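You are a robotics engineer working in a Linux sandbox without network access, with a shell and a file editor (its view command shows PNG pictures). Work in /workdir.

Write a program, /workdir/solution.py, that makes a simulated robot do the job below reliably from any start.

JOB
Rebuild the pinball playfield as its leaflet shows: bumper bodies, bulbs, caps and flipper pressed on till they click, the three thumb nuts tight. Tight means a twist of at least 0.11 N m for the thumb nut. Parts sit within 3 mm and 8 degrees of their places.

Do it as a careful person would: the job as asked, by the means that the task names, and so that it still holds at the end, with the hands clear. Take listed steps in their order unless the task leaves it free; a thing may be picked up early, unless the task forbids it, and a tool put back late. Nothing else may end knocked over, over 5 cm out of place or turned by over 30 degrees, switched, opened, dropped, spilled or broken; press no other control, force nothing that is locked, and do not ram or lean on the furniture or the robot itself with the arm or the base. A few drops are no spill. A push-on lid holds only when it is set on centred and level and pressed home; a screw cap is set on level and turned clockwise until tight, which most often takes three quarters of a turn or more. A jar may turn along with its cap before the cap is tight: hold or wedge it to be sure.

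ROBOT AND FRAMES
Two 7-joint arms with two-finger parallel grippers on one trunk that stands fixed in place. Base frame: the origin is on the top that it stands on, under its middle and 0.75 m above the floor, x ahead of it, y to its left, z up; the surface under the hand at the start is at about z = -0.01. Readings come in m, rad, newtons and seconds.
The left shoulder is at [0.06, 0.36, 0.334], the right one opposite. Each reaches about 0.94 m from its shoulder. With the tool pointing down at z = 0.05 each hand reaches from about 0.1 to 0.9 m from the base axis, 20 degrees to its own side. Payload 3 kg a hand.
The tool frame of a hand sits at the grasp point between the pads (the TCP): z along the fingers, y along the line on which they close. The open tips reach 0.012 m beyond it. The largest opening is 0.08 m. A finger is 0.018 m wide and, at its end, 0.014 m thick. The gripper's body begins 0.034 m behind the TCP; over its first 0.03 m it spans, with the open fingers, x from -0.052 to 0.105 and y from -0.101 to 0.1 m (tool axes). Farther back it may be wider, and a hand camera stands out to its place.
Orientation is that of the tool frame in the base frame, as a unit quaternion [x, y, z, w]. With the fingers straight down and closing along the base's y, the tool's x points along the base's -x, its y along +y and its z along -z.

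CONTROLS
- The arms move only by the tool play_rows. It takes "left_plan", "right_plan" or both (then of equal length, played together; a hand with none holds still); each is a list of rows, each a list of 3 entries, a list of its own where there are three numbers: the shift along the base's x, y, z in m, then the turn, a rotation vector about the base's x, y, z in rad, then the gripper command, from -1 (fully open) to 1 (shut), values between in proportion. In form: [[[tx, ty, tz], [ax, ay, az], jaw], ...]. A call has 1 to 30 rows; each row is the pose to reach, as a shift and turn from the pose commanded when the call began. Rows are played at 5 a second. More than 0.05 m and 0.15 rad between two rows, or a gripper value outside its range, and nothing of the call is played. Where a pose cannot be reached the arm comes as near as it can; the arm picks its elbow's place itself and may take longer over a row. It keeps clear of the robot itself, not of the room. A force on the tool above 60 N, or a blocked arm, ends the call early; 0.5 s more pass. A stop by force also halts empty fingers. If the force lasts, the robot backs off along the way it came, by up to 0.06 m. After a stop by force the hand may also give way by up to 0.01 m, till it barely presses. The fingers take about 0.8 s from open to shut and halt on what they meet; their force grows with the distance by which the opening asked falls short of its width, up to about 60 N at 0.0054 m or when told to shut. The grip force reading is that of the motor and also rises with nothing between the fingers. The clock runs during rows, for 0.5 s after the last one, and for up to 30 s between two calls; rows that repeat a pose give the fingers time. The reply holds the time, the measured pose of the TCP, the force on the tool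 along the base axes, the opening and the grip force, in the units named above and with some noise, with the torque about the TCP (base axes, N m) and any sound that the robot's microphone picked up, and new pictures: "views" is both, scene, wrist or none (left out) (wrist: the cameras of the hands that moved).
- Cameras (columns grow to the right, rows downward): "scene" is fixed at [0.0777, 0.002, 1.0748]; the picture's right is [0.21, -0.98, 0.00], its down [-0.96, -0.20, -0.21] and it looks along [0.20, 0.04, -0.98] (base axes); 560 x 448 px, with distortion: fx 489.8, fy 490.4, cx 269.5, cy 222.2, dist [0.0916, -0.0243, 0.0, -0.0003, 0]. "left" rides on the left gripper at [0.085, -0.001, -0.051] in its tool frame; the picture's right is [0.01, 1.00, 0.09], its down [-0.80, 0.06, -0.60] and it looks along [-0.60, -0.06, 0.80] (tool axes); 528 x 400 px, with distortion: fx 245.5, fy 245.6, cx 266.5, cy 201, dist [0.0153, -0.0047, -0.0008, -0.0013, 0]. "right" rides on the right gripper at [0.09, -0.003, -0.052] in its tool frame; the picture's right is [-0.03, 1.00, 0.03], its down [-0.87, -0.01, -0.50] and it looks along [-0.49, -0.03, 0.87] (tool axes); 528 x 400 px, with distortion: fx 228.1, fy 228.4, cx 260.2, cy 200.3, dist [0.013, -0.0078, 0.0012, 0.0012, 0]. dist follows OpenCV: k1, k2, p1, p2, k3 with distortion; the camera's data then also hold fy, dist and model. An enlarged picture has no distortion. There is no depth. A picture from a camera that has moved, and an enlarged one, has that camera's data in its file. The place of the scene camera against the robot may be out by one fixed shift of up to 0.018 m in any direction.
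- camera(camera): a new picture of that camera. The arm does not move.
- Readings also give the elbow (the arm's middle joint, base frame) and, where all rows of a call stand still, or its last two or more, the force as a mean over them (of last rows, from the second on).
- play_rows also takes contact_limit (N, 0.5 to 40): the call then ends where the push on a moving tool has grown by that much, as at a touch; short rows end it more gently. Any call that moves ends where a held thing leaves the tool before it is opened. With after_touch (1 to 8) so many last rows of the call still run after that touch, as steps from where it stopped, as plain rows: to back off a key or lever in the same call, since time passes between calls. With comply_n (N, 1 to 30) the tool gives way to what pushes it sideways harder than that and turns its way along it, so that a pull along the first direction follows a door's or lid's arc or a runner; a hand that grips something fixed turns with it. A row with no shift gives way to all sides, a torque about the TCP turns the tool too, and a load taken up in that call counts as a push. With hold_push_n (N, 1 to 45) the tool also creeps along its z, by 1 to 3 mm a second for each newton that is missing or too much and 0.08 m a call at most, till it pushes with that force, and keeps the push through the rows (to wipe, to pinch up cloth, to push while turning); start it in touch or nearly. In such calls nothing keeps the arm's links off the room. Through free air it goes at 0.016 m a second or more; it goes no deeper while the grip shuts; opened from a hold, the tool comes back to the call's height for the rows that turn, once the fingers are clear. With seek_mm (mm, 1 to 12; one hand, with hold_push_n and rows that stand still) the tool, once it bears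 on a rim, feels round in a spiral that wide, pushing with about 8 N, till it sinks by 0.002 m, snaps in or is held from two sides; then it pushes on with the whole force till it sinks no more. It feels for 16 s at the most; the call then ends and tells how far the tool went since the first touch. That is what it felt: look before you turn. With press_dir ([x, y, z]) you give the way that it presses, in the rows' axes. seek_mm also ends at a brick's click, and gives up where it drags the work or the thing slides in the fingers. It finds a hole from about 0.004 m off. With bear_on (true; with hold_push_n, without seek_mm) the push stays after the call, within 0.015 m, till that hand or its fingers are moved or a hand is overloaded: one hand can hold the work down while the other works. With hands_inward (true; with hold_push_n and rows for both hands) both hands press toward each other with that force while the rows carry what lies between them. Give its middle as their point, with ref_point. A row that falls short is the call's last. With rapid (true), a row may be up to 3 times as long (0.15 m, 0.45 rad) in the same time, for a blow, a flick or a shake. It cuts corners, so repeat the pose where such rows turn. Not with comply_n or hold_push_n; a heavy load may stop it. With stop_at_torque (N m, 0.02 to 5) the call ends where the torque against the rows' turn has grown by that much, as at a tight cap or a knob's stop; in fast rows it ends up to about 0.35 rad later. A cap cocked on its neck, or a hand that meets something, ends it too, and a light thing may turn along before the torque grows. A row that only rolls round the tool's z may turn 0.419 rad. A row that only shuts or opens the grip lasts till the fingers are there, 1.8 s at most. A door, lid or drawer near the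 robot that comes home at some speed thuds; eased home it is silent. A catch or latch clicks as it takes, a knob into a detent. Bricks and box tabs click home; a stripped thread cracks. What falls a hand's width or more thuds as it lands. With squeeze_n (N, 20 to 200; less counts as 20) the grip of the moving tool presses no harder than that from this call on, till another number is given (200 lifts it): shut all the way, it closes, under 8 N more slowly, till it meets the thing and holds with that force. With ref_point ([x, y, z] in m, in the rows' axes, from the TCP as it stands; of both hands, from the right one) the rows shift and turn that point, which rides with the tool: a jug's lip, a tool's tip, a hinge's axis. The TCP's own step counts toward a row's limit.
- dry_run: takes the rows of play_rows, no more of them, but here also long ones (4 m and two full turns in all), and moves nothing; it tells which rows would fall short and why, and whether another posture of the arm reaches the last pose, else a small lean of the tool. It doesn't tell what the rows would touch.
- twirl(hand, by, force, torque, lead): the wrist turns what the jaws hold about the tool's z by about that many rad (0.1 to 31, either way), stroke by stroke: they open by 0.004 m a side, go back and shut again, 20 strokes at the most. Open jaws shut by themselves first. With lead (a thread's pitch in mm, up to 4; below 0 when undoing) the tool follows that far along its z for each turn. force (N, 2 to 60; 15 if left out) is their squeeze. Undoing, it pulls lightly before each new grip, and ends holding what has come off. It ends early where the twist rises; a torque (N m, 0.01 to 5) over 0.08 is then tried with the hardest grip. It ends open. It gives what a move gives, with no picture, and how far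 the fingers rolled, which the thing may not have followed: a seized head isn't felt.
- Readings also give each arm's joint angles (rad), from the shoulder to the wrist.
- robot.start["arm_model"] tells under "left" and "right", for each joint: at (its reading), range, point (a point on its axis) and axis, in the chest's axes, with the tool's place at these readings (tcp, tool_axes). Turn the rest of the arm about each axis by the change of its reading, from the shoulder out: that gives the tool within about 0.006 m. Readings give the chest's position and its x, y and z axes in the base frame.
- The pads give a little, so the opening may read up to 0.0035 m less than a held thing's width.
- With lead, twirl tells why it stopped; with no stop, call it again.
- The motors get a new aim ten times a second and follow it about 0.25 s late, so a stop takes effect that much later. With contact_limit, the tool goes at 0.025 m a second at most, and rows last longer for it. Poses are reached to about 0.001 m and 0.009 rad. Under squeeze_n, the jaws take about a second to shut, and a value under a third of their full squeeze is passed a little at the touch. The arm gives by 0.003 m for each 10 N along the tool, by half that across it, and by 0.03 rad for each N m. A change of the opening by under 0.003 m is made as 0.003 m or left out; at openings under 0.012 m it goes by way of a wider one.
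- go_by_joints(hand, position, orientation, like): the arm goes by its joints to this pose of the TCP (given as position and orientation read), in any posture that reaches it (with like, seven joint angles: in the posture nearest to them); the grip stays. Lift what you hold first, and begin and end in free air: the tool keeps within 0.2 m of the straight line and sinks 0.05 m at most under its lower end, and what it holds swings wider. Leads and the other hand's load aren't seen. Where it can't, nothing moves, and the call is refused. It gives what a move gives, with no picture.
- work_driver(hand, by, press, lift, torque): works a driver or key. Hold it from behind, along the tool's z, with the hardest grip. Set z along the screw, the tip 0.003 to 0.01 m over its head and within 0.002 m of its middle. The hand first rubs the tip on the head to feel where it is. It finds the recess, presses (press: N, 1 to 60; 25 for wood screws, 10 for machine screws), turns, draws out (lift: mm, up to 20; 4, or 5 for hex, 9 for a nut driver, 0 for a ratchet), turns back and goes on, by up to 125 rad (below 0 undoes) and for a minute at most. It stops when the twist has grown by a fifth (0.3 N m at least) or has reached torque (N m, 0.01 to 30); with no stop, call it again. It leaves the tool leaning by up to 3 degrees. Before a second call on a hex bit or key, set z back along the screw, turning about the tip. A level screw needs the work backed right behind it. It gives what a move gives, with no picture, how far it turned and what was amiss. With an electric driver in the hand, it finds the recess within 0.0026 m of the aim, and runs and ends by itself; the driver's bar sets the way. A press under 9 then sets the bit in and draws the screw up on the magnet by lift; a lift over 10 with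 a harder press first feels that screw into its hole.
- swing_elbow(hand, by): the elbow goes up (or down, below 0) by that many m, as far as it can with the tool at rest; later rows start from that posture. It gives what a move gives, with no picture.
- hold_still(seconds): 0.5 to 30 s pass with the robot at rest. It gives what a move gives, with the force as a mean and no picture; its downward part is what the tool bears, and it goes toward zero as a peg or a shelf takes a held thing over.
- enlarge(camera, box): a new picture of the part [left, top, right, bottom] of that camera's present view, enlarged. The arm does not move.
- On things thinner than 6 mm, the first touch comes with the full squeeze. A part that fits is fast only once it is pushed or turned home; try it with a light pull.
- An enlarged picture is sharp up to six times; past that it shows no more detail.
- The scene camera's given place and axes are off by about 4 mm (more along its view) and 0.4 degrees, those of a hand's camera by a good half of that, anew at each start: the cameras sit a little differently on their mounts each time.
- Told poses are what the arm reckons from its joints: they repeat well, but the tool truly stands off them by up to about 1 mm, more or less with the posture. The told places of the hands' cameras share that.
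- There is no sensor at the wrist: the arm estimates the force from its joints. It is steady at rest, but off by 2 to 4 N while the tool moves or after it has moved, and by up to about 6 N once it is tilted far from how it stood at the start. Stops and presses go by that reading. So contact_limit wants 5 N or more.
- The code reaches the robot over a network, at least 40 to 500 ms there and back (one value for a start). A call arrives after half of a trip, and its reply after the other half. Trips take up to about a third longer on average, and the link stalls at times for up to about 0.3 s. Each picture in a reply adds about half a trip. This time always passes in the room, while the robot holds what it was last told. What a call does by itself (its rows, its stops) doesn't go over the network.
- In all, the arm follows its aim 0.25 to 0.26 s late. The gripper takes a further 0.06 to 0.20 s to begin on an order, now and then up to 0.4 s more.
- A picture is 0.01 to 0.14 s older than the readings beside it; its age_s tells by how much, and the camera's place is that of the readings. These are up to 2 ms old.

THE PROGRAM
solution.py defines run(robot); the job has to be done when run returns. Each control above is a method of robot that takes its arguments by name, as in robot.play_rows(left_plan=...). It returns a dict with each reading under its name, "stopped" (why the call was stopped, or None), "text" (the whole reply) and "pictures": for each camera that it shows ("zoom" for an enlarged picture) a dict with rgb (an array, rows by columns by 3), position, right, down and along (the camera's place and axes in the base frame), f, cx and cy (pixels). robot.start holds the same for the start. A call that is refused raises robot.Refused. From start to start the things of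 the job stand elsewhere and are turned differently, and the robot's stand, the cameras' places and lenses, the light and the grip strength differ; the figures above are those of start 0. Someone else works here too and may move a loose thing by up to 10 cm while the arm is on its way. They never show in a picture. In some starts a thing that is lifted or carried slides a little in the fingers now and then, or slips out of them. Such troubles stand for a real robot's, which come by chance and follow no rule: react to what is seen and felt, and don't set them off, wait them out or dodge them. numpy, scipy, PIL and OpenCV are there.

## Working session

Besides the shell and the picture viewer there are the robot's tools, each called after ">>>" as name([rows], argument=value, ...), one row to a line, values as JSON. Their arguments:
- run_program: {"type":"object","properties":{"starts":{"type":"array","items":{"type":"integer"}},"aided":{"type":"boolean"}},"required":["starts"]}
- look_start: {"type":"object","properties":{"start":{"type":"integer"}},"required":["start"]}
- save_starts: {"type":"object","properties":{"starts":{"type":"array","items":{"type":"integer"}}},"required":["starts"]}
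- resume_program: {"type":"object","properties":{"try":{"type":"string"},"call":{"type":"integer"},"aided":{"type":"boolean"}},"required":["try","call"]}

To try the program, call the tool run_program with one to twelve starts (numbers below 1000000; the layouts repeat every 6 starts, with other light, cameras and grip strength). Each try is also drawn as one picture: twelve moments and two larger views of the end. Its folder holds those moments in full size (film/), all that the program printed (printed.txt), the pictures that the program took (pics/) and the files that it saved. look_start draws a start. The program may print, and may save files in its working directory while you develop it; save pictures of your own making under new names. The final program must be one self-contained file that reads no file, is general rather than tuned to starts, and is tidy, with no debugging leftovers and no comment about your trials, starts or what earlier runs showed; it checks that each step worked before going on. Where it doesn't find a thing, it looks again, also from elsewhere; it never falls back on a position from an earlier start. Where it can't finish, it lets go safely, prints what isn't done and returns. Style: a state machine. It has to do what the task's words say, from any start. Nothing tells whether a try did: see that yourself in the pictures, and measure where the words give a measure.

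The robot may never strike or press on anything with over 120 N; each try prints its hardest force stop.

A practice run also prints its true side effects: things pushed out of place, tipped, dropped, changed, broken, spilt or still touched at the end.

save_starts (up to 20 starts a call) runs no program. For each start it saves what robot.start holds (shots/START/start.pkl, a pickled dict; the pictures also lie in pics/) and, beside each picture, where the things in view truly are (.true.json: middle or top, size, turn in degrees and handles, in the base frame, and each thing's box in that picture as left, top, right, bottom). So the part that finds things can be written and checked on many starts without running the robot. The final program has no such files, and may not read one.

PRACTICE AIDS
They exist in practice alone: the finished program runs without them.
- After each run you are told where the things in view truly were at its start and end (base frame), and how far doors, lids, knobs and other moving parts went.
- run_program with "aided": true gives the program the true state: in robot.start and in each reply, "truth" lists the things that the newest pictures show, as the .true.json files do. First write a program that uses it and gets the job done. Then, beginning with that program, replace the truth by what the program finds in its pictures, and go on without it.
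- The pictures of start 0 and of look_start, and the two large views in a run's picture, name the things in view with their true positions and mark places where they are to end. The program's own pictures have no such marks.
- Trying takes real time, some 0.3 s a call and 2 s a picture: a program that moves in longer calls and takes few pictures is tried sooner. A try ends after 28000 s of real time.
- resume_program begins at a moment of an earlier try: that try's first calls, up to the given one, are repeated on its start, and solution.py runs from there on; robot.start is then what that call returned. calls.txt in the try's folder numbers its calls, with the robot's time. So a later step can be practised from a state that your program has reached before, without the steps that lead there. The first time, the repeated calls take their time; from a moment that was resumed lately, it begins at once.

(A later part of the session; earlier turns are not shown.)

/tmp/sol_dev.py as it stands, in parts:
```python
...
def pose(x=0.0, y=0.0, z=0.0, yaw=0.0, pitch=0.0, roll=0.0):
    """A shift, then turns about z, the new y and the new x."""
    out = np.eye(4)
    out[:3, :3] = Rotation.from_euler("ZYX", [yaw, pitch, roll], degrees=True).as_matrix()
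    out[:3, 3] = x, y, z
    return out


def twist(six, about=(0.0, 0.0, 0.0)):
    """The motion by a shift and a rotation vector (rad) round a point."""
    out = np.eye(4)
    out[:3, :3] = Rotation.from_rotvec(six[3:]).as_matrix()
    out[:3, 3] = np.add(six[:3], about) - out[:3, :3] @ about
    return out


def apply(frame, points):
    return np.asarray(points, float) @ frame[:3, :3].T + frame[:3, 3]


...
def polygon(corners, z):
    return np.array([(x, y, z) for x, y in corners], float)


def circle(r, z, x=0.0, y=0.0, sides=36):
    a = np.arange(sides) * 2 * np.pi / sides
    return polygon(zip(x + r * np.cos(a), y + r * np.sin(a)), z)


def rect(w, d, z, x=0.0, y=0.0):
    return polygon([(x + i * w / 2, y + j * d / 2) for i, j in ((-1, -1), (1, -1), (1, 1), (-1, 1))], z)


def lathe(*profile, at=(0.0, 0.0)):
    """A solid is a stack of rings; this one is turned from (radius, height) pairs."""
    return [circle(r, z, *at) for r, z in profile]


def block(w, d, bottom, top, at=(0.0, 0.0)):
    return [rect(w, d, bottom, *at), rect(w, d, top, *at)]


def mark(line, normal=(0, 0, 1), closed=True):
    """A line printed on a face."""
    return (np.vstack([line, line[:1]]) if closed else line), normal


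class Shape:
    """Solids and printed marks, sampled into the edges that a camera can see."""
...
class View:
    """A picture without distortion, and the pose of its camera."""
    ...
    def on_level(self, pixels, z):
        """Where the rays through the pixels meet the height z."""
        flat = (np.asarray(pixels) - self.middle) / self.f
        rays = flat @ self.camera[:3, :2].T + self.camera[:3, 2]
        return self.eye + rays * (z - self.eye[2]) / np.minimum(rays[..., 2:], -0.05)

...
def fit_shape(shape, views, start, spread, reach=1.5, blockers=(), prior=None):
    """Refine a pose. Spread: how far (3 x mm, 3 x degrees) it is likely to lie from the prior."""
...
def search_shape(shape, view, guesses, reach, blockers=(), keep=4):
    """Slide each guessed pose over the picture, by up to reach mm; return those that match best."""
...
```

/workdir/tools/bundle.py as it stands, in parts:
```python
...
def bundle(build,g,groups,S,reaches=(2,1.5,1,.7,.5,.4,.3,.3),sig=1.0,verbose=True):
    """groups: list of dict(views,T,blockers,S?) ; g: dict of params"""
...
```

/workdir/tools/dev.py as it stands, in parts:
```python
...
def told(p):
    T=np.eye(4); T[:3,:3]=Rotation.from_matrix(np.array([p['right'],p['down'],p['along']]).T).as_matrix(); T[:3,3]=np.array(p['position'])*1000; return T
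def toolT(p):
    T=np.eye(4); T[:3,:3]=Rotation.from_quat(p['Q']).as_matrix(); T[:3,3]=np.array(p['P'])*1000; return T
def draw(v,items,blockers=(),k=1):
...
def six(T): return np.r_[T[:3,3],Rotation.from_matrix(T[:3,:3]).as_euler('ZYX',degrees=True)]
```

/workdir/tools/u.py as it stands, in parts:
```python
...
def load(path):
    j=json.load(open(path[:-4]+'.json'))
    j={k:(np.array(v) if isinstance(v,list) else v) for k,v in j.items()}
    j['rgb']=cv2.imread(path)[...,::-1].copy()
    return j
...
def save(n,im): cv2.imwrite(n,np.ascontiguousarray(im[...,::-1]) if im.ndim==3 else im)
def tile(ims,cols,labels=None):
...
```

View /tmp/a.png

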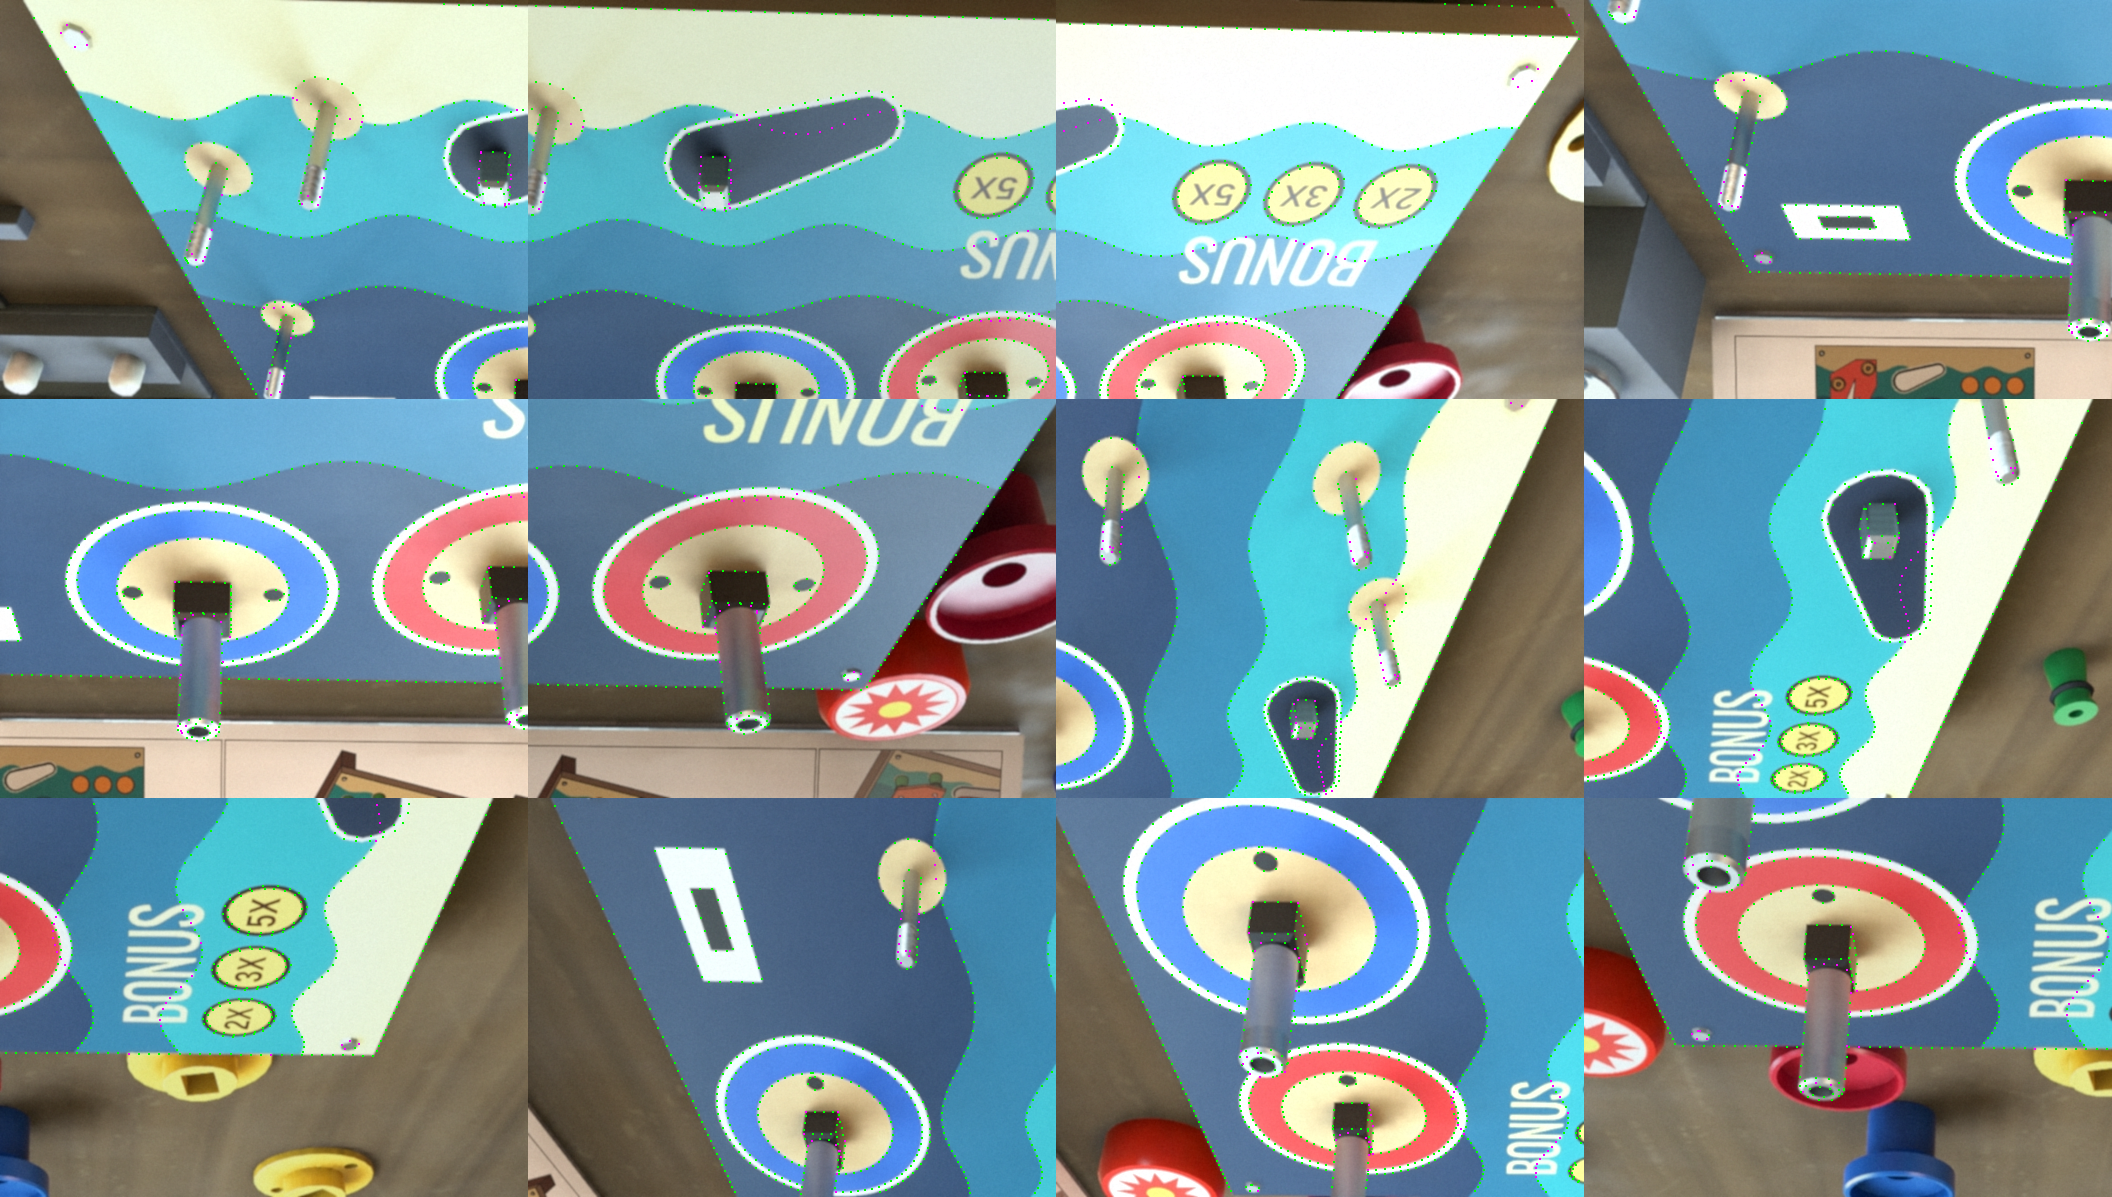

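```bash
cd /workdir; cat > /tmp/b2.py <<'E'
import sys; sys.path.insert(0,'tools')
from bundle import *
D,B=pickle.load(open('/tmp/cal0.pkl','rb')); D[:3,3]*=1000; B[:3,3]*=1000
L=[p for r in ['005_start0','006_start0','008_start0'] for p in pickle.load(open(f'runs/{r}/log.pkl','rb'))]
def finger(a=9,t=12,k=-6,pw=8,ow=13,ow2=15,i3=18,o3=26,a3=10.5,z3=-36):
    def sec(h,y0,y1,z): return rect(2*h,y1-y0,z,0,(y0+y1)/2)
    return [[sec(a,0,ow2,k),sec(a,0,ow,t-3),sec(a-3,0,ow,t)],[sec(a3,i3,o3,z3),sec(a,pw,ow2,k)]],[]
sh=Shape(*finger())
ims=[]
for tag,w,k in(('flipper_inhand',0,0),('post_inhand',14.5,0),('ring_inhand',52,0),('shield_inhand',53,0)):
    p=[p for p in L if p['tag']==tag][k]; v=View(p,told(p)@D); T=toolT(p)
    ims.append(draw(v,[(sh,T@pose(0,w/2)),(sh,T@pose(0,-w/2,0,180))],k=1.5))
p=[p for p in pickle.load(open('runs/004_start0/log.pkl','rb')) if p['tag']=='board_0_0_full'][0]; v=View(p,told(p)@D); T=toolT(p); w=80
ims.append(draw(v,[(sh,T@pose(0,w/2)),(sh,T@pose(0,-w/2,0,180))],k=1.5))
for tag in ('post_hand','post_hand2','body_hand','body_hand2'):
    ims.append(cv2.resize([p for p in L if p['tag']==tag][0]['rgb'],None,fx=1.5,fy=1.5))
save('/tmp/a.png',tile(ims,3))
E
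python3 /tmp/b2.py
```

```text
(no output)
```

View /tmp/a.png

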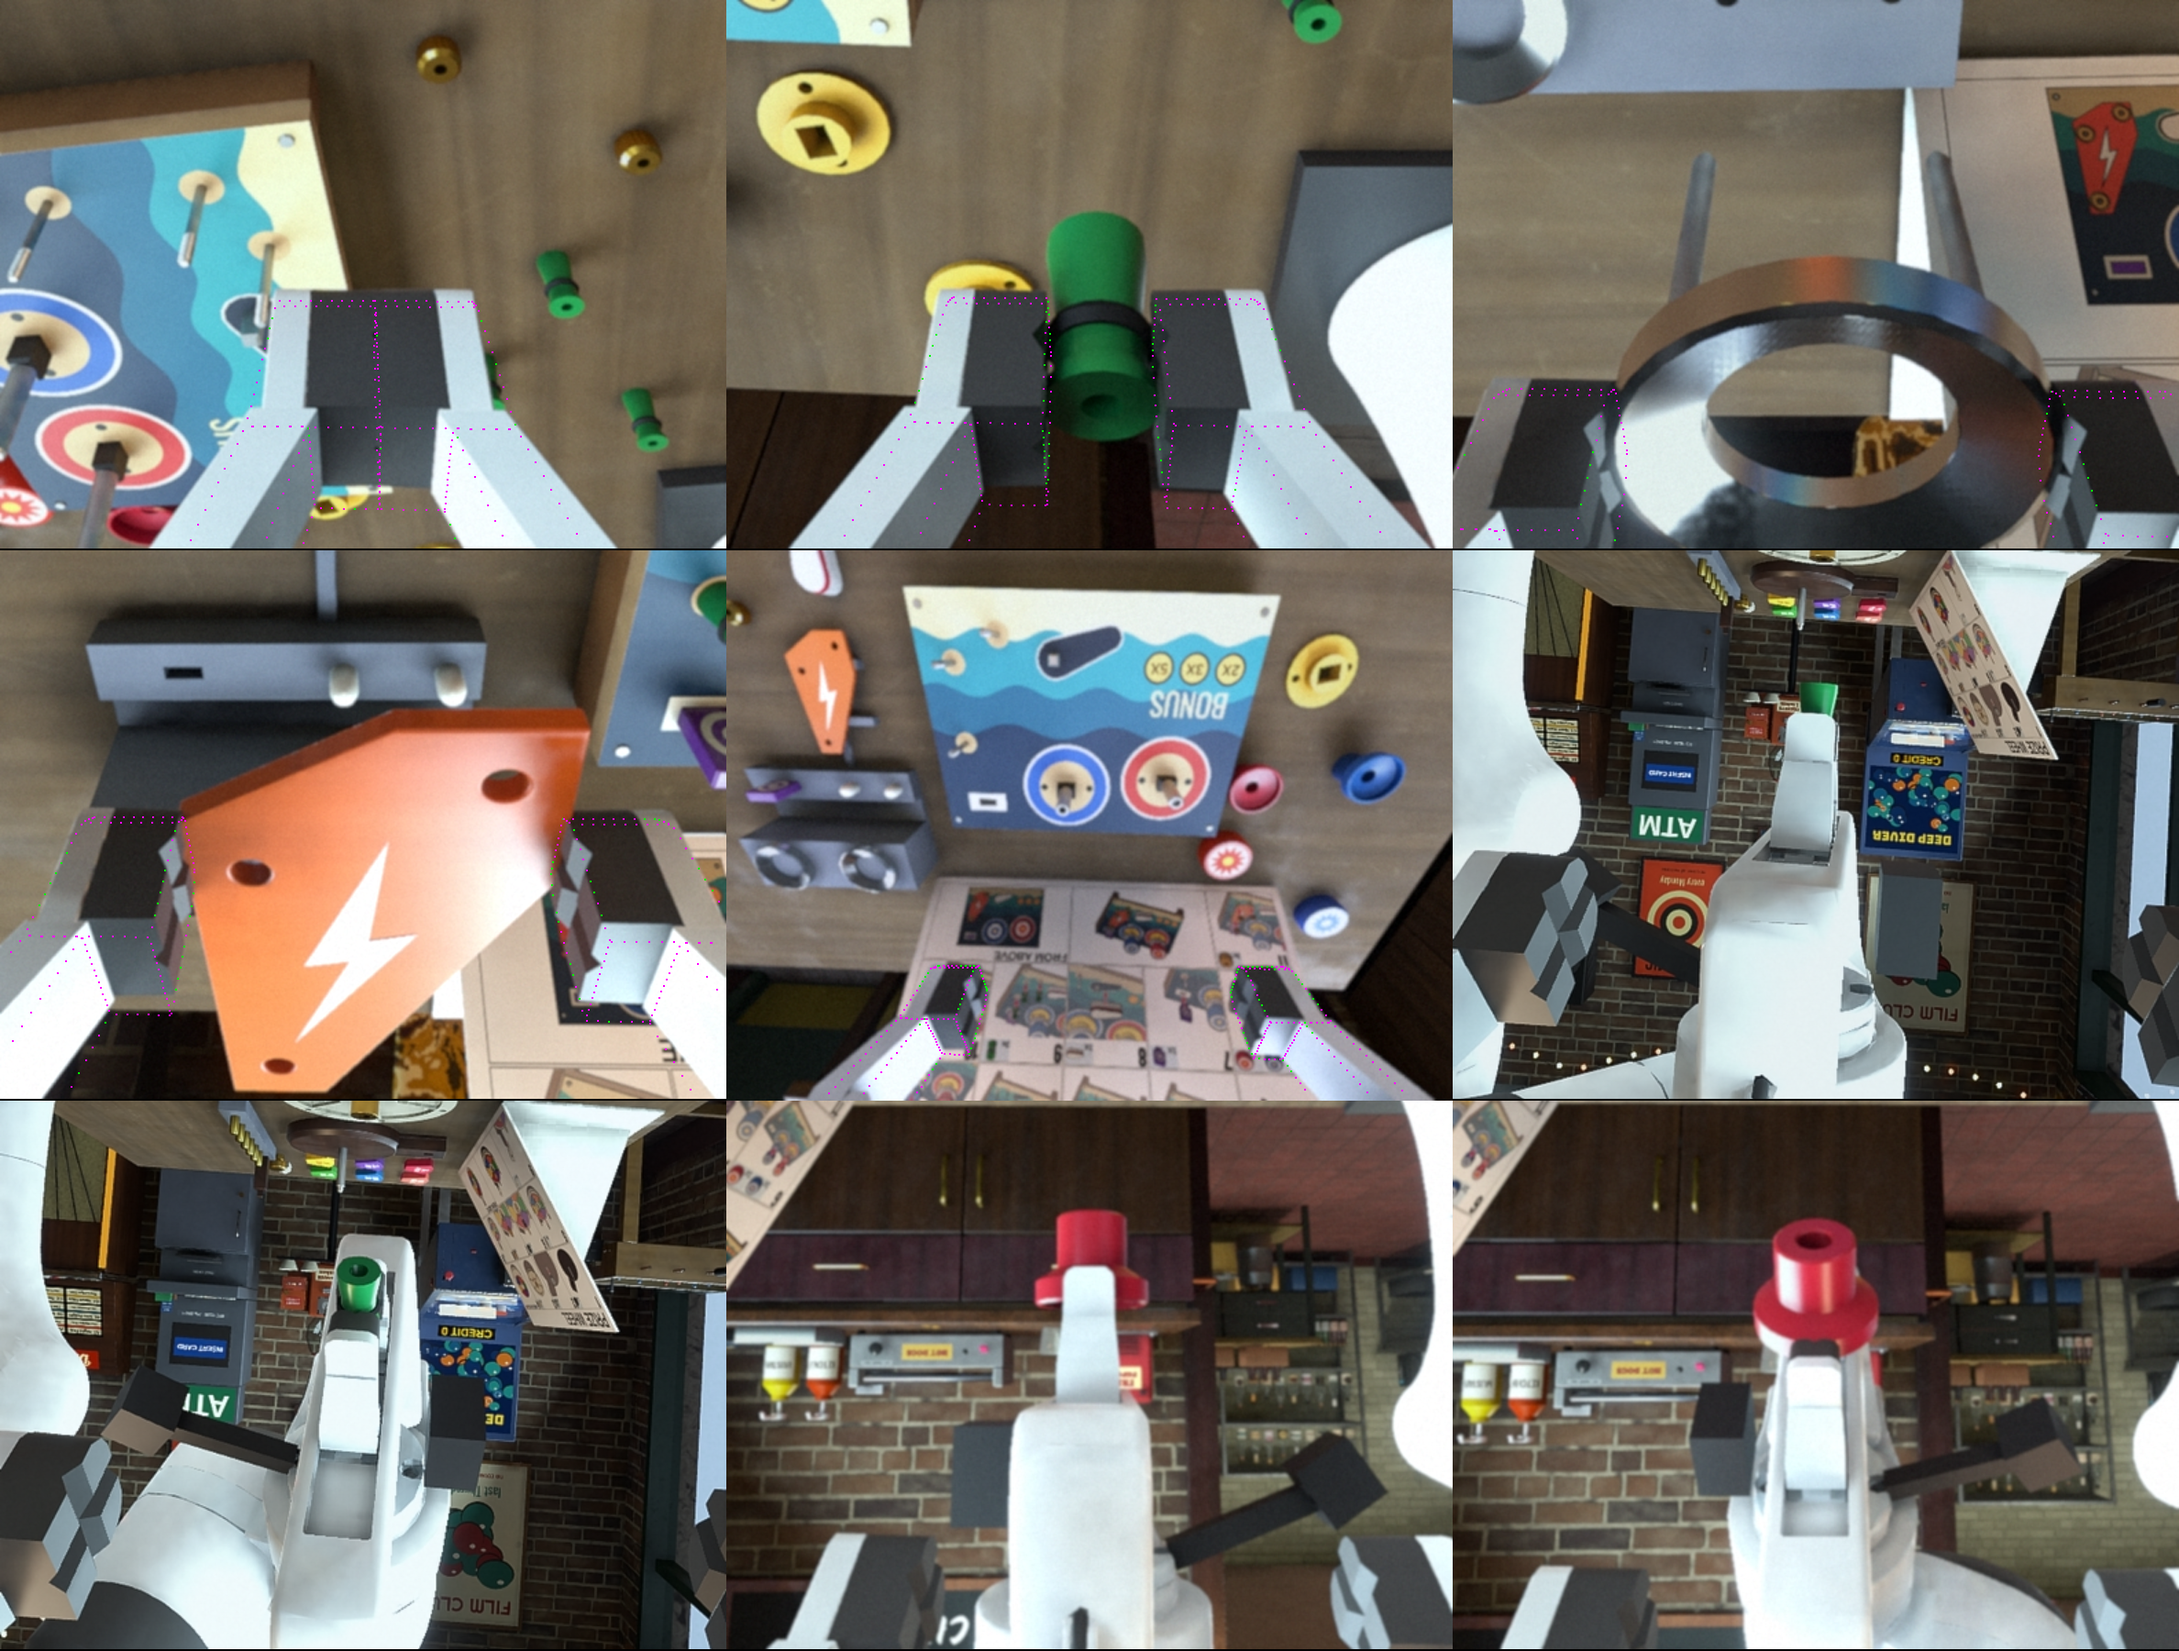

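```bash
cd /workdir; cat > /tmp/b2.py <<'E'
import sys; sys.path.insert(0,'tools')
from bundle import *
D,B=pickle.load(open('/tmp/cal0.pkl','rb')); D[:3,3]*=1000; B[:3,3]*=1000
print(six(D))
L=[p for r in ['005_start0','006_start0','008_start0'] for p in pickle.load(open(f'runs/{r}/log.pkl','rb'))]
def finger(a=8.8,t=12.5,k=-4.5,pw=7.5,ow=13,ow2=15,i3=20,o3=28,a3=10.5,c=2):
    def sec(h,y0,y1,z): return rect(2*h,y1-y0,z,0,(y0+y1)/2)
    return [[sec(a,0,ow2,k),sec(a,0,ow,t-c),sec(a-c,0,ow,t)],[sec(a3,i3,o3,-30),sec(a,pw,ow2,k)]],[]
g=dict(a=8.8,t=12.5,k=-4.5,pw=7.5,ow=13,ow2=15,i3=20,o3=28,a3=10.5,c=2)
groups=[]
for tag,w,k in(('flipper_inhand',0,0),('post_inhand',14.5,0),('ring_inhand',52,0),('shield_inhand',53,0),('bulb_inhand',9.5,0),('nut_hover',15.5,1)):
    p=[p for p in L if p['tag']==tag][k]; T=toolT(p); v=View(p,inv(T)@told(p)@D)
    for F in (pose(0,w/2),pose(0,-w/2,0,180)): groups.append(dict(views=[v],T=F,stiff=[1e4,1,1e4,1e8,1e8,1e8]))
g=bundle(finger,g,groups,1,sig=3)
sh=Shape(*finger(**g))
for G in groups: G['stiff']=[1,1,1e4,1e8,1e8,1e8]
g=bundle(finger,g,groups,1,sig=3,reaches=(1,.7,.5,.3,.3))
sh=Shape(*finger(**g))
print(np.array([G['T'][:3,3] for G in groups]).reshape(-1,6))
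save('/tmp/a.png',tile([draw(groups[i]['views'][0],[(sh,groups[i]['T']),(sh,groups[i+1]['T'])]) for i in range(0,len(groups),2)],3))
E
python3 /tmp/b2.py
cat > tools/pm.py <<'E'
from bundle import *
def bat(r0,r1,l,z):
    a=np.arccos((11-5.5)/46); t=np.linspace(-a,a,9); h=np.linspace(a,2*np.pi-a,15)
    return apply(pose(yaw=200),np.r_[np.c_[l+r1*np.cos(t),r1*np.sin(t),0*t+z],np.c_[r0*np.cos(h),r0*np.sin(h),0*h+z]])
def skirt(h=4,c=.8,hr=14.5,H=14,w=17.4,d=14.4,hole=3,hx=21.5,R=28.85):
    return [lathe((R,0),(R,h-c),(R-c,h),(hr,h),(hr,H))],[mark(rect(w,d,H)),mark(rect(w,d,0),(0,0,-1))]+[mark(circle(hole,z,x),(0,0,n)) for x in(-hx,hx) for z,n in((h,1),(0,-1))]
def ring(ri=16,H=9,c=1,c2=1,hi=4,rr=2.4,rl=51,tl=2,tr=1,R=27.9,hx=21.5):
    return [lathe((ri,.1),(ri,0),(R-c2,0),(R,c2),(R,H-c),(R-c,H),(ri,hi),(ri,0.2))]+[lathe((tr,-rl),(rr,tl-rl),(rr,0),at=(x,0)) for x in(-hx,hx)],[]
def body(nr=14,nh=24,sh=29,H=39,c=1,ri=20.5,fh=32,br=6,bh=28,bb=6.6,R=23.4):
    return [lathe((bb,5),(bb,0),(nr,0),(nr,nh),(R,sh),(R,H-c),(R-c,H),(ri,H),(ri,fh),(br,bh),(br,6))],[]
def bulb(pr=2.8,pl=7,h1=12,r2=5.2,h2=15,r3=3,h3=17.2,H=18,R=5.9):
    return [lathe((pr,-pl),(pr,0)),lathe((R,0),(R,h1),(r2,h2),(r3,h3),(.5,H))],[]
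def cap(h1=19,r2=26.3,H=23,wr=23,yr=5.7,ri=25,R=27.9):
    return [lathe((ri,8),(ri,0),(R,0),(R,h1),(r2,H))],[mark(circle(wr,H)),mark(circle(yr,H))]
def target(D=10,H=32,tw=16,td=6,tl=11,bz=17,r1=12,r2=8,r3=4,W=28):
    F=pose(0,-D/2,bz,0,0,90)
    return [block(W,D,0,H),block(tw,td,-tl,0)],[mark(apply(F,circle(r,0)),(0,-1,0)) for r in(r1,r2,r3)]
def flipper(r0=11,r1=5.5,H=22,c=1,b0=11,b1=17,bw=.6,hw=8.6,hx=0,hy=0,l=46):
    return [[bat(r0+d,r1+d,l,z) for d,z in((0,0),(0,b0),(bw,b0),(bw,b1),(0,b1),(0,H-c),(-c,H))]],[mark(rect(hw,hw,0,hx,hy),(0,0,-1))]
def post(rb=7.9,wr=6,b0=14,b1=18,br=8,ur=6.5,H=26,hole=2.8,hb=3,R=7.9):
    return [lathe((hb,5),(hb,0),(rb,0),(wr,b0),(br,b0),(br,b1),(ur,b1),(R,H),(hole,H),(hole,6))],[]
def nut(h1=11,tr=7,H=13,hole=2.7,c=1,R=8.7):
    return [lathe((hole,5),(hole,0),(R-c,0),(R,c),(R,h1),(tr,H),(hole,H),(hole,6))],[]
SH=dict(x0=60,y0=-83,x1=85,x2=117,y2=-64,y3=23,x4=98,y5=-50,hr=3.2,t=4,a0=103,b0=1,a1=80.6,b1=-36.4,a2=88.7,b2=-34.9,a3=86,b3=-60.4,a4=100.3,b4=-25.8,a5=92.5,b5=-27.8)
def shield(x0=60,y0=-83,x1=85,x2=117,y2=-64,y3=23,x4=98,y5=-50,hr=3.2,t=4,a0=103,b0=1,a1=80.6,b1=-36.4,a2=88.7,b2=-34.9,a3=86,b3=-60.4,a4=100.3,b4=-25.8,a5=92.5,b5=-27.8):
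    P=[(x0,y0),(x1,y0),(x2,y2),(x2,y3),(x4,y3),(x0,y5)]
    return [[polygon(P,0),polygon(P,t)]],[mark(circle(hr,z,*c),(0,0,n)) for c in((70,-72),(107,-52),(107,12)) for z,n in((t,1),(0,-1))]+[mark(polygon([(a0,b0),(a1,b1),(a2,b2),(a3,b3),(a4,b4),(a5,b5)],t))]
import inspect
def defaults(f,drop=1):
    d={k:v.default for k,v in inspect.signature(f).parameters.items()}; return dict(list(d.items())[:len(d)-drop])
def sec(h,y0,y1,z): return rect(2*h,y1-y0,z,0,(y0+y1)/2)
FING=Shape([[sec(9,0,15,-4.5),sec(9,0,13,10.5),sec(7,0,13,12.5)],[sec(10.5,20,28,-30),sec(9,7.5,15,-4.5)]])
def fingers(T,w): return [(FING,T@pose(0,w/2)),(FING,T@pose(0,-w/2,0,180))]
E
cat > /tmp/b3.py <<'E'
import sys; sys.path.insert(0,'tools')
from pm import *
D,B=pickle.load(open('/tmp/cal0.pkl','rb')); D[:3,3]*=1000; B[:3,3]*=1000
L=[p for r in ['005_start0','006_start0','008_start0'] for p in pickle.load(open(f'runs/{r}/log.pkl','rb')) if not (r=='006_start0' and p['tag'][:3] in('nut','fli'))]
L4=pickle.load(open('runs/004_start0/log.pkl','rb'))
S=.95
# name: grip point (x,y,tip z), width, spin of tool in part frame, base height above table
INFO=dict(skirt=((0,0,6.5),26,90,0),ring=((0,0,1.5),52,90,56),body=((0,0,28.5),43,0,0),bulb=((0,0,8.5),9.5,0,18),cap=((0,0,8.3),52,0,0),target=((0,0,19.4),8.5,180,18),
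 flipper=((-19,-7,10),58,110,0),post=((0,0,13.4),14,0,0),nut=((0,0,2.3),15.5,0,0),shield=((88.5,-57,.5),53,90,10))
ims=[]
for name in sys.argv[1:]:
    f=globals()[name]; g=defaults(f,dict(ring=2,shield=0).get(name,1)); sh=Shape(*f(**g),S); gp,w,spin,base=INFO[name]
    groups=[]
    for p in L:
        if p['tag'] in [name+x for x in('_inhand','_side','_under')]:
            v=View(p,told(p)@(D if p['hand']=='right' else np.eye(4)))
            if p['tag'].endswith('inhand'): T=toolT(p)
            else:
                sg=1 if p['hand']=='left' else -1
                T=pose(420,-30*sg,250,0,180)@pose(roll=-45*sg*p['tag'].endswith('under'))
            bl=fingers(T,w)
            gs=[T@inv(pose(gp[0]*S,gp[1]*S,gp[2]*S+12+dz,spin+d+e,180)) for d in(0,180) for e in ((-10,-5,0,5,10) if name in('skirt','flipper') else(0,)) for dz in(-2,0,2)]
            r=max([fit_shape(sh,[v],G,[3,3,3,3,3,6],2.5,bl) for G in gs],key=lambda r:r.support)
            groups.append(dict(views=[v],T=r.pose,blockers=bl,tool=T,stiff=[1,1,1,300,300,300]))
    for p in L4:
        if p['tag'].startswith(name+'_'):
            v=View(p,told(p)@(D if p['hand']=='right' else np.eye(4))); z=-9.6+base*S
            c=v.on_level(v.size/2,z+sh.centre[2])
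            gs=[pose(c[0],c[1],z,y)@pose(-sh.centre[0],-sh.centre[1]) for y in (range(0,360,5) if name in('skirt','flipper','shield','target') else [-93])]
            bl=[(Shape([block(400,400,-80,-1)]),pose(c[0],c[1],z))]
            r=max([fit_shape(sh,[v],G,[5,5,1,.5,.5,6],1.5,bl) for G in search_shape(sh,v,gs,40,bl)],key=lambda r:r.support)
            groups.append(dict(views=[v],T=r.pose,blockers=bl,stiff=[.1,.1,3,1e4,1e4,300]))
    print(name); g=bundle(f,g,groups,S,reaches=(1.5,1.2,1,1,.7,.7,.5,.4,.3,.3),sig=2)
    sh=Shape(*f(**g),S)
    ims+=[draw(G['views'][0],[(sh,G['T'])],G['blockers'])[:,64:-64] for G in groups]
save('/tmp/b.png',tile(ims,6))
E
time python3 /tmp/b3.py skirt ring body bulb
```

```text
[-0.41 -2.05  0.07  0.17 -0.22  0.16]
support 0.61 med 0.92 {'a': 8.8, 't': 11.25, 'k': -3.94, 'pw': 8.12, 'ow': 14.37, 'ow2': 14.49, 'i3': 21.96, 'o3': 31.6, 'a3': 12.19, 'c': 0.02}
support 0.63 med 0.91 {'a': 8.81, 't': 11.26, 'k': -3.89, 'pw': 8.14, 'ow': 14.33, 'ow2': 14.53, 'i3': 21.83, 'o3': 31.34, 'a3': 12.3, 'c': -0.03}
[[  0.49  -1.58   0.03   0.41   1.11   0.03]
 [ -0.16   6.71  -0.02  -0.22  -7.29  -0.03]
 [  0.03  25.9    0.02  -0.01 -26.12   0.01]
 [ -0.12  26.27  -0.02  -0.15 -26.45  -0.01]
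 [ -0.     4.36   0.01  -0.05  -4.46   0.  ]
 [ -0.1    7.72  -0.01  -0.16  -7.66  -0.01]]
skirt
support 0.94 med 0.60 {'h': 3.88, 'c': 0.0, 'hr': 14.77, 'H': 13.88, 'w': 17.87, 'd': 13.46, 'hole': 3.33, 'hx': 21.54}
ring
support 0.72 med 0.85 {'ri': 16.47, 'H': 8.92, 'c': 1.3, 'c2': 1.46, 'hi': 4.2, 'rr': 2.26, 'rl': 51.55, 'tl': 2.28, 'tr': 1.19}
body
support 0.83 med 0.40 {'nr': 14.65, 'nh': 21.58, 'sh': 27.31, 'H': 36.86, 'c': 0.99, 'ri': 20.88, 'fh': 29.28, 'br': 6.26, 'bh': 27.31, 'bb': 6.08}
bulb
support 0.73 med 0.35 {'pr': 2.86, 'pl': 6.6, 'h1': 11.64, 'r2': 4.53, 'h2': 15.06, 'r3': 3.42, 'h3': 16.24, 'H': 17.66}
real	0m8.000s
user	0m11.437s
sys	0m0.199s
```

View /tmp/b.png

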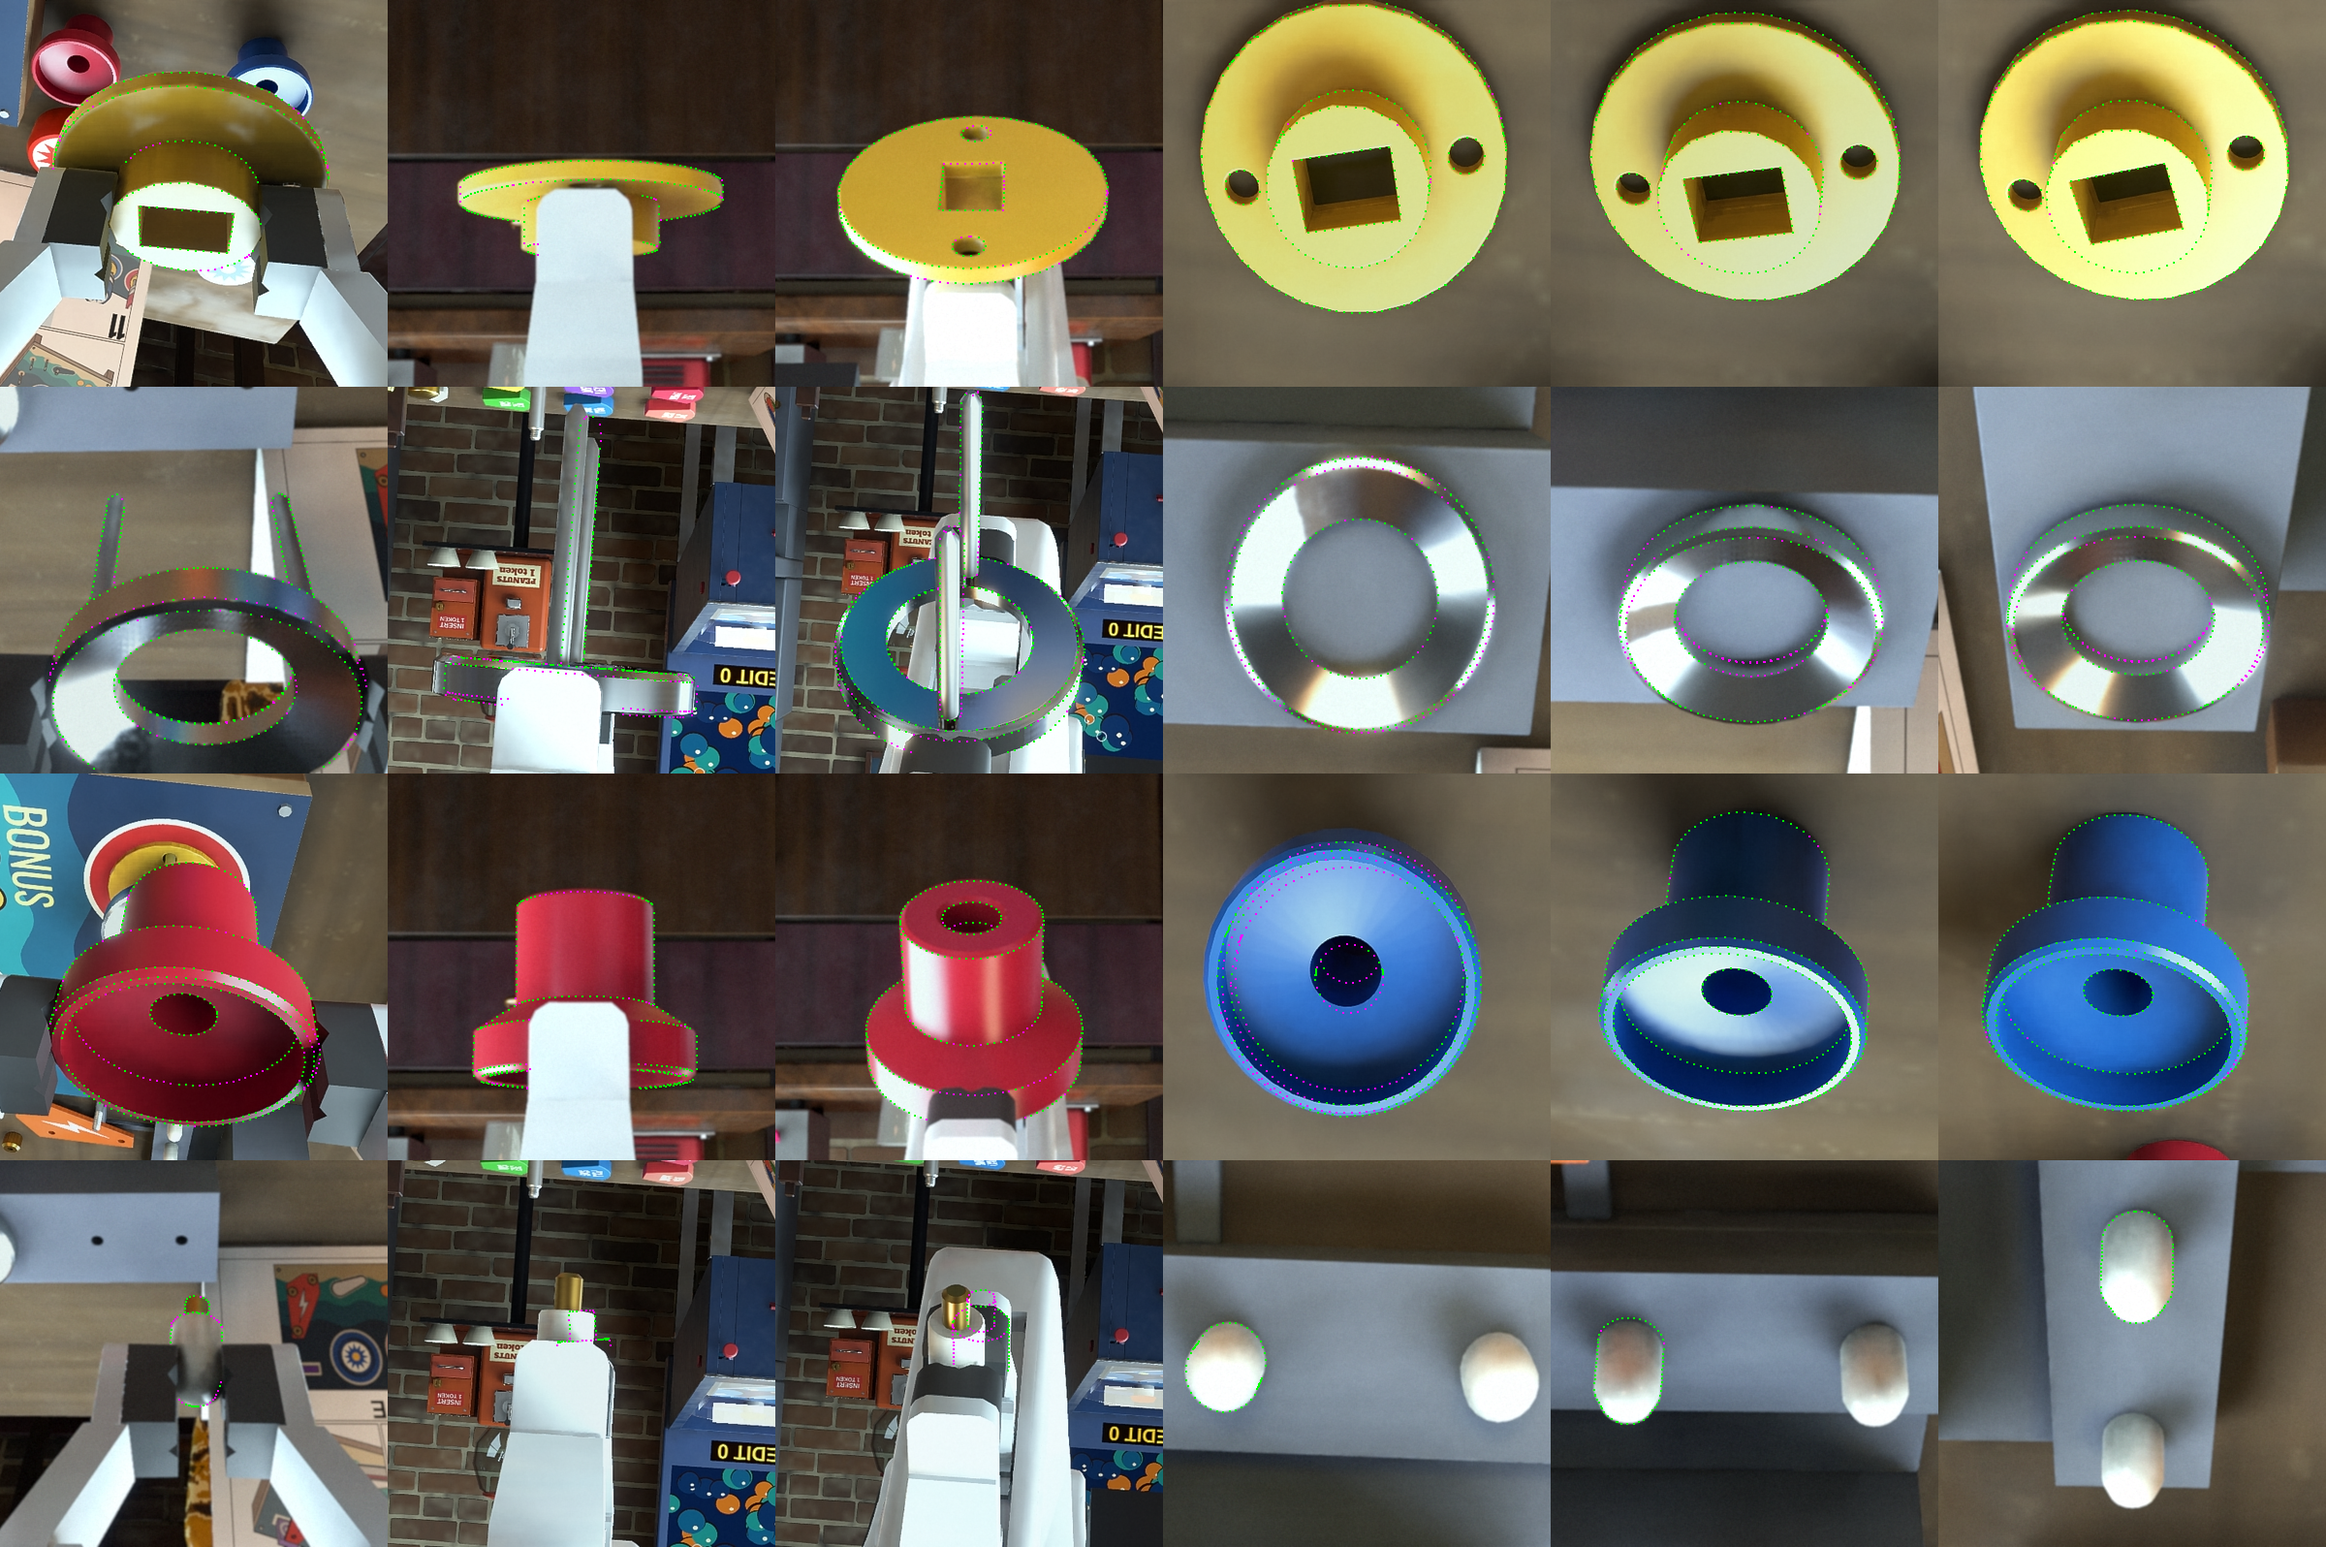

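```bash
cd /workdir; python3 - <<'E'
import json,numpy as np,collections
S=[.95,.93,1.05,.98,1.0,1.07]; Z=collections.defaultdict(dict)
for i in range(6):
    for c in ('scene','left','right'):
      for k in (i,i+6):
        for t in json.load(open(f'shots/{k}/pics/000_{c}.true.json'))['things']: Z[t['name']][i]=np.array(t['size'])*1000
for n,d in Z.items(): print(n,np.max([(v-.5)/S[i] for i,v in d.items()],0).round(1),np.min([(v+.5)/S[i] for i,v in d.items()],0).round(1),len(d))
E
sed -i 's/^def body(.*/def body(nr=15.5,nh=22.8,sh=28.9,R=24.8,c=1,ri=22.1,fh=31,br=6.6,bh=28.9,bb=6.5,H=39):/; s/^def skirt(h=4,c=.8,hr=14.5,H=14,w=17.4,d=14.4,hole=3,/def skirt(h=4,c=.01,hr=14.8,H=14,w=17.9,d=13.5,hole=3.3,/; s/^FING=.*/FING=Shape([[sec(8.8,0,14.5,-4),sec(8.8,0,14.3,11.5)],[sec(12.3,22,31.5,-30),sec(8.8,8,14.5,-4)]])/' tools/pm.py
python3 - <<'E'
s=open('/tmp/b3.py').read()
s=s.replace("            r=max([fit_shape(sh,[v],G,[3,3,3,3,3,6]","            gs=[twist(np.r_[v.camera[:3,0]*d,0,0,0])@G for G in gs for d in((-4,-2,0,2,4) if len(gs)<10 else (-3,0,3))]\n            r=max([fit_shape(sh,[v],G,[3,3,3,3,3,6]")
open('/tmp/b3.py','w').write(s)
E
time python3 /tmp/b3.py ring body bulb cap; cp /tmp/b.png /tmp/a.png;  python3 /tmp/b3.py target flipper post nut shield
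```

```text
bumper skirt [57.7 57.7 13.8] [58.4 58.4 14.2] 6
bumper ring [55.7 55.7 59.7] [56.3 56.3 60.3] 6
green post [15.8 15.8 25.8] [16.3 16.3 26. ] 6
slingshot shield [ 56.7 106.1   3.8] [ 57.4 106.2   4.2] 6
purple target [27.9 10.  43.7] [28.1 10.  43.5] 6
red bumper body [47.2 47.2 38.8] [47.1 47.1 39.2] 6
white bulb [11.9 11.7 25. ] [12.1 11.7 25.2] 6
red bumper cap [55.7 55.7 23. ] [56.3 56.3 23.1] 6
blue bumper body [47.2 47.2 38.8] [47.1 47.1 39.2] 6
blue bumper cap [55.7 55.7 23. ] [56.3 56.3 23.1] 6
thumb nut [17.9 17.9 12.9] [18.2 18.2 13.2] 6
ring
support 0.73 med 0.76 {'ri': 16.46, 'H': 8.95, 'c': 1.29, 'c2': 1.49, 'hi': 4.21, 'rr': 2.29, 'rl': 51.68, 'tl': 2.41, 'tr': 0.93}
body
support 0.92 med 0.35 {'nr': 15.45, 'nh': 22.86, 'sh': 28.92, 'R': 24.69, 'c': 1.04, 'ri': 22.04, 'fh': 31.0, 'br': 6.6, 'bh': 28.93, 'bb': 6.38}
bulb
support 0.81 med 0.35 {'pr': 2.91, 'pl': 6.99, 'h1': 11.63, 'r2': 4.51, 'h2': 15.1, 'r3': 2.84, 'h3': 16.86, 'H': 18.0}
cap
support 0.94 med 0.44 {'h1': 17.89, 'r2': 25.42, 'H': 23.01, 'wr': 22.14, 'yr': 5.98, 'ri': 24.96}
target
support 0.88 med 0.44 {'D': 9.65, 'H': 31.36, 'tw': 16.64, 'td': 6.16, 'tl': 11.24, 'bz': 15.23, 'r1': 12.07, 'r2': 8.54, 'r3': 4.61}
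flipper
support 0.90 med 0.38 {'r0': 11.7, 'r1': 6.1, 'H': 18.38, 'c': -0.04, 'b0': 13.26, 'b1': 13.28, 'bw': -0.06, 'hw': 8.63, 'hx': -0.5, 'hy': 0.19}
post
support 0.78 med 0.53 {'rb': 7.99, 'wr': 5.65, 'b0': 15.46, 'b1': 15.9, 'br': 8.18, 'ur': 4.28, 'H': 25.33, 'hole': 2.78, 'hb': 3.5}
nut
support 0.83 med 0.67 {'h1': 11.07, 'tr': 6.83, 'H': 13.09, 'hole': 2.63, 'c': 1.42}
shield
support 0.93 med 0.32 {'x0': 60.0, 'y0': -82.91, 'x1': 85.33, 'x2': 117.12, 'y2': -63.96, 'y3': 23.05, 'x4': 97.99, 'y5': -50.18, 'hr': 3.16, 't': 4.02, 'a0': 103.95, 'b0': 3.16, 'a1': 80.47, 'b1': -36.26, 'a2': 88.78, 'b2': -33.99, 'a3': 85.64, 'b3': -61.04, 'a4': 100.3, 'b4': -25.47, 'a5': 92.09, 'b5': -27.84}
real	0m15.303s
user	0m23.243s
sys	0m2.440s
```

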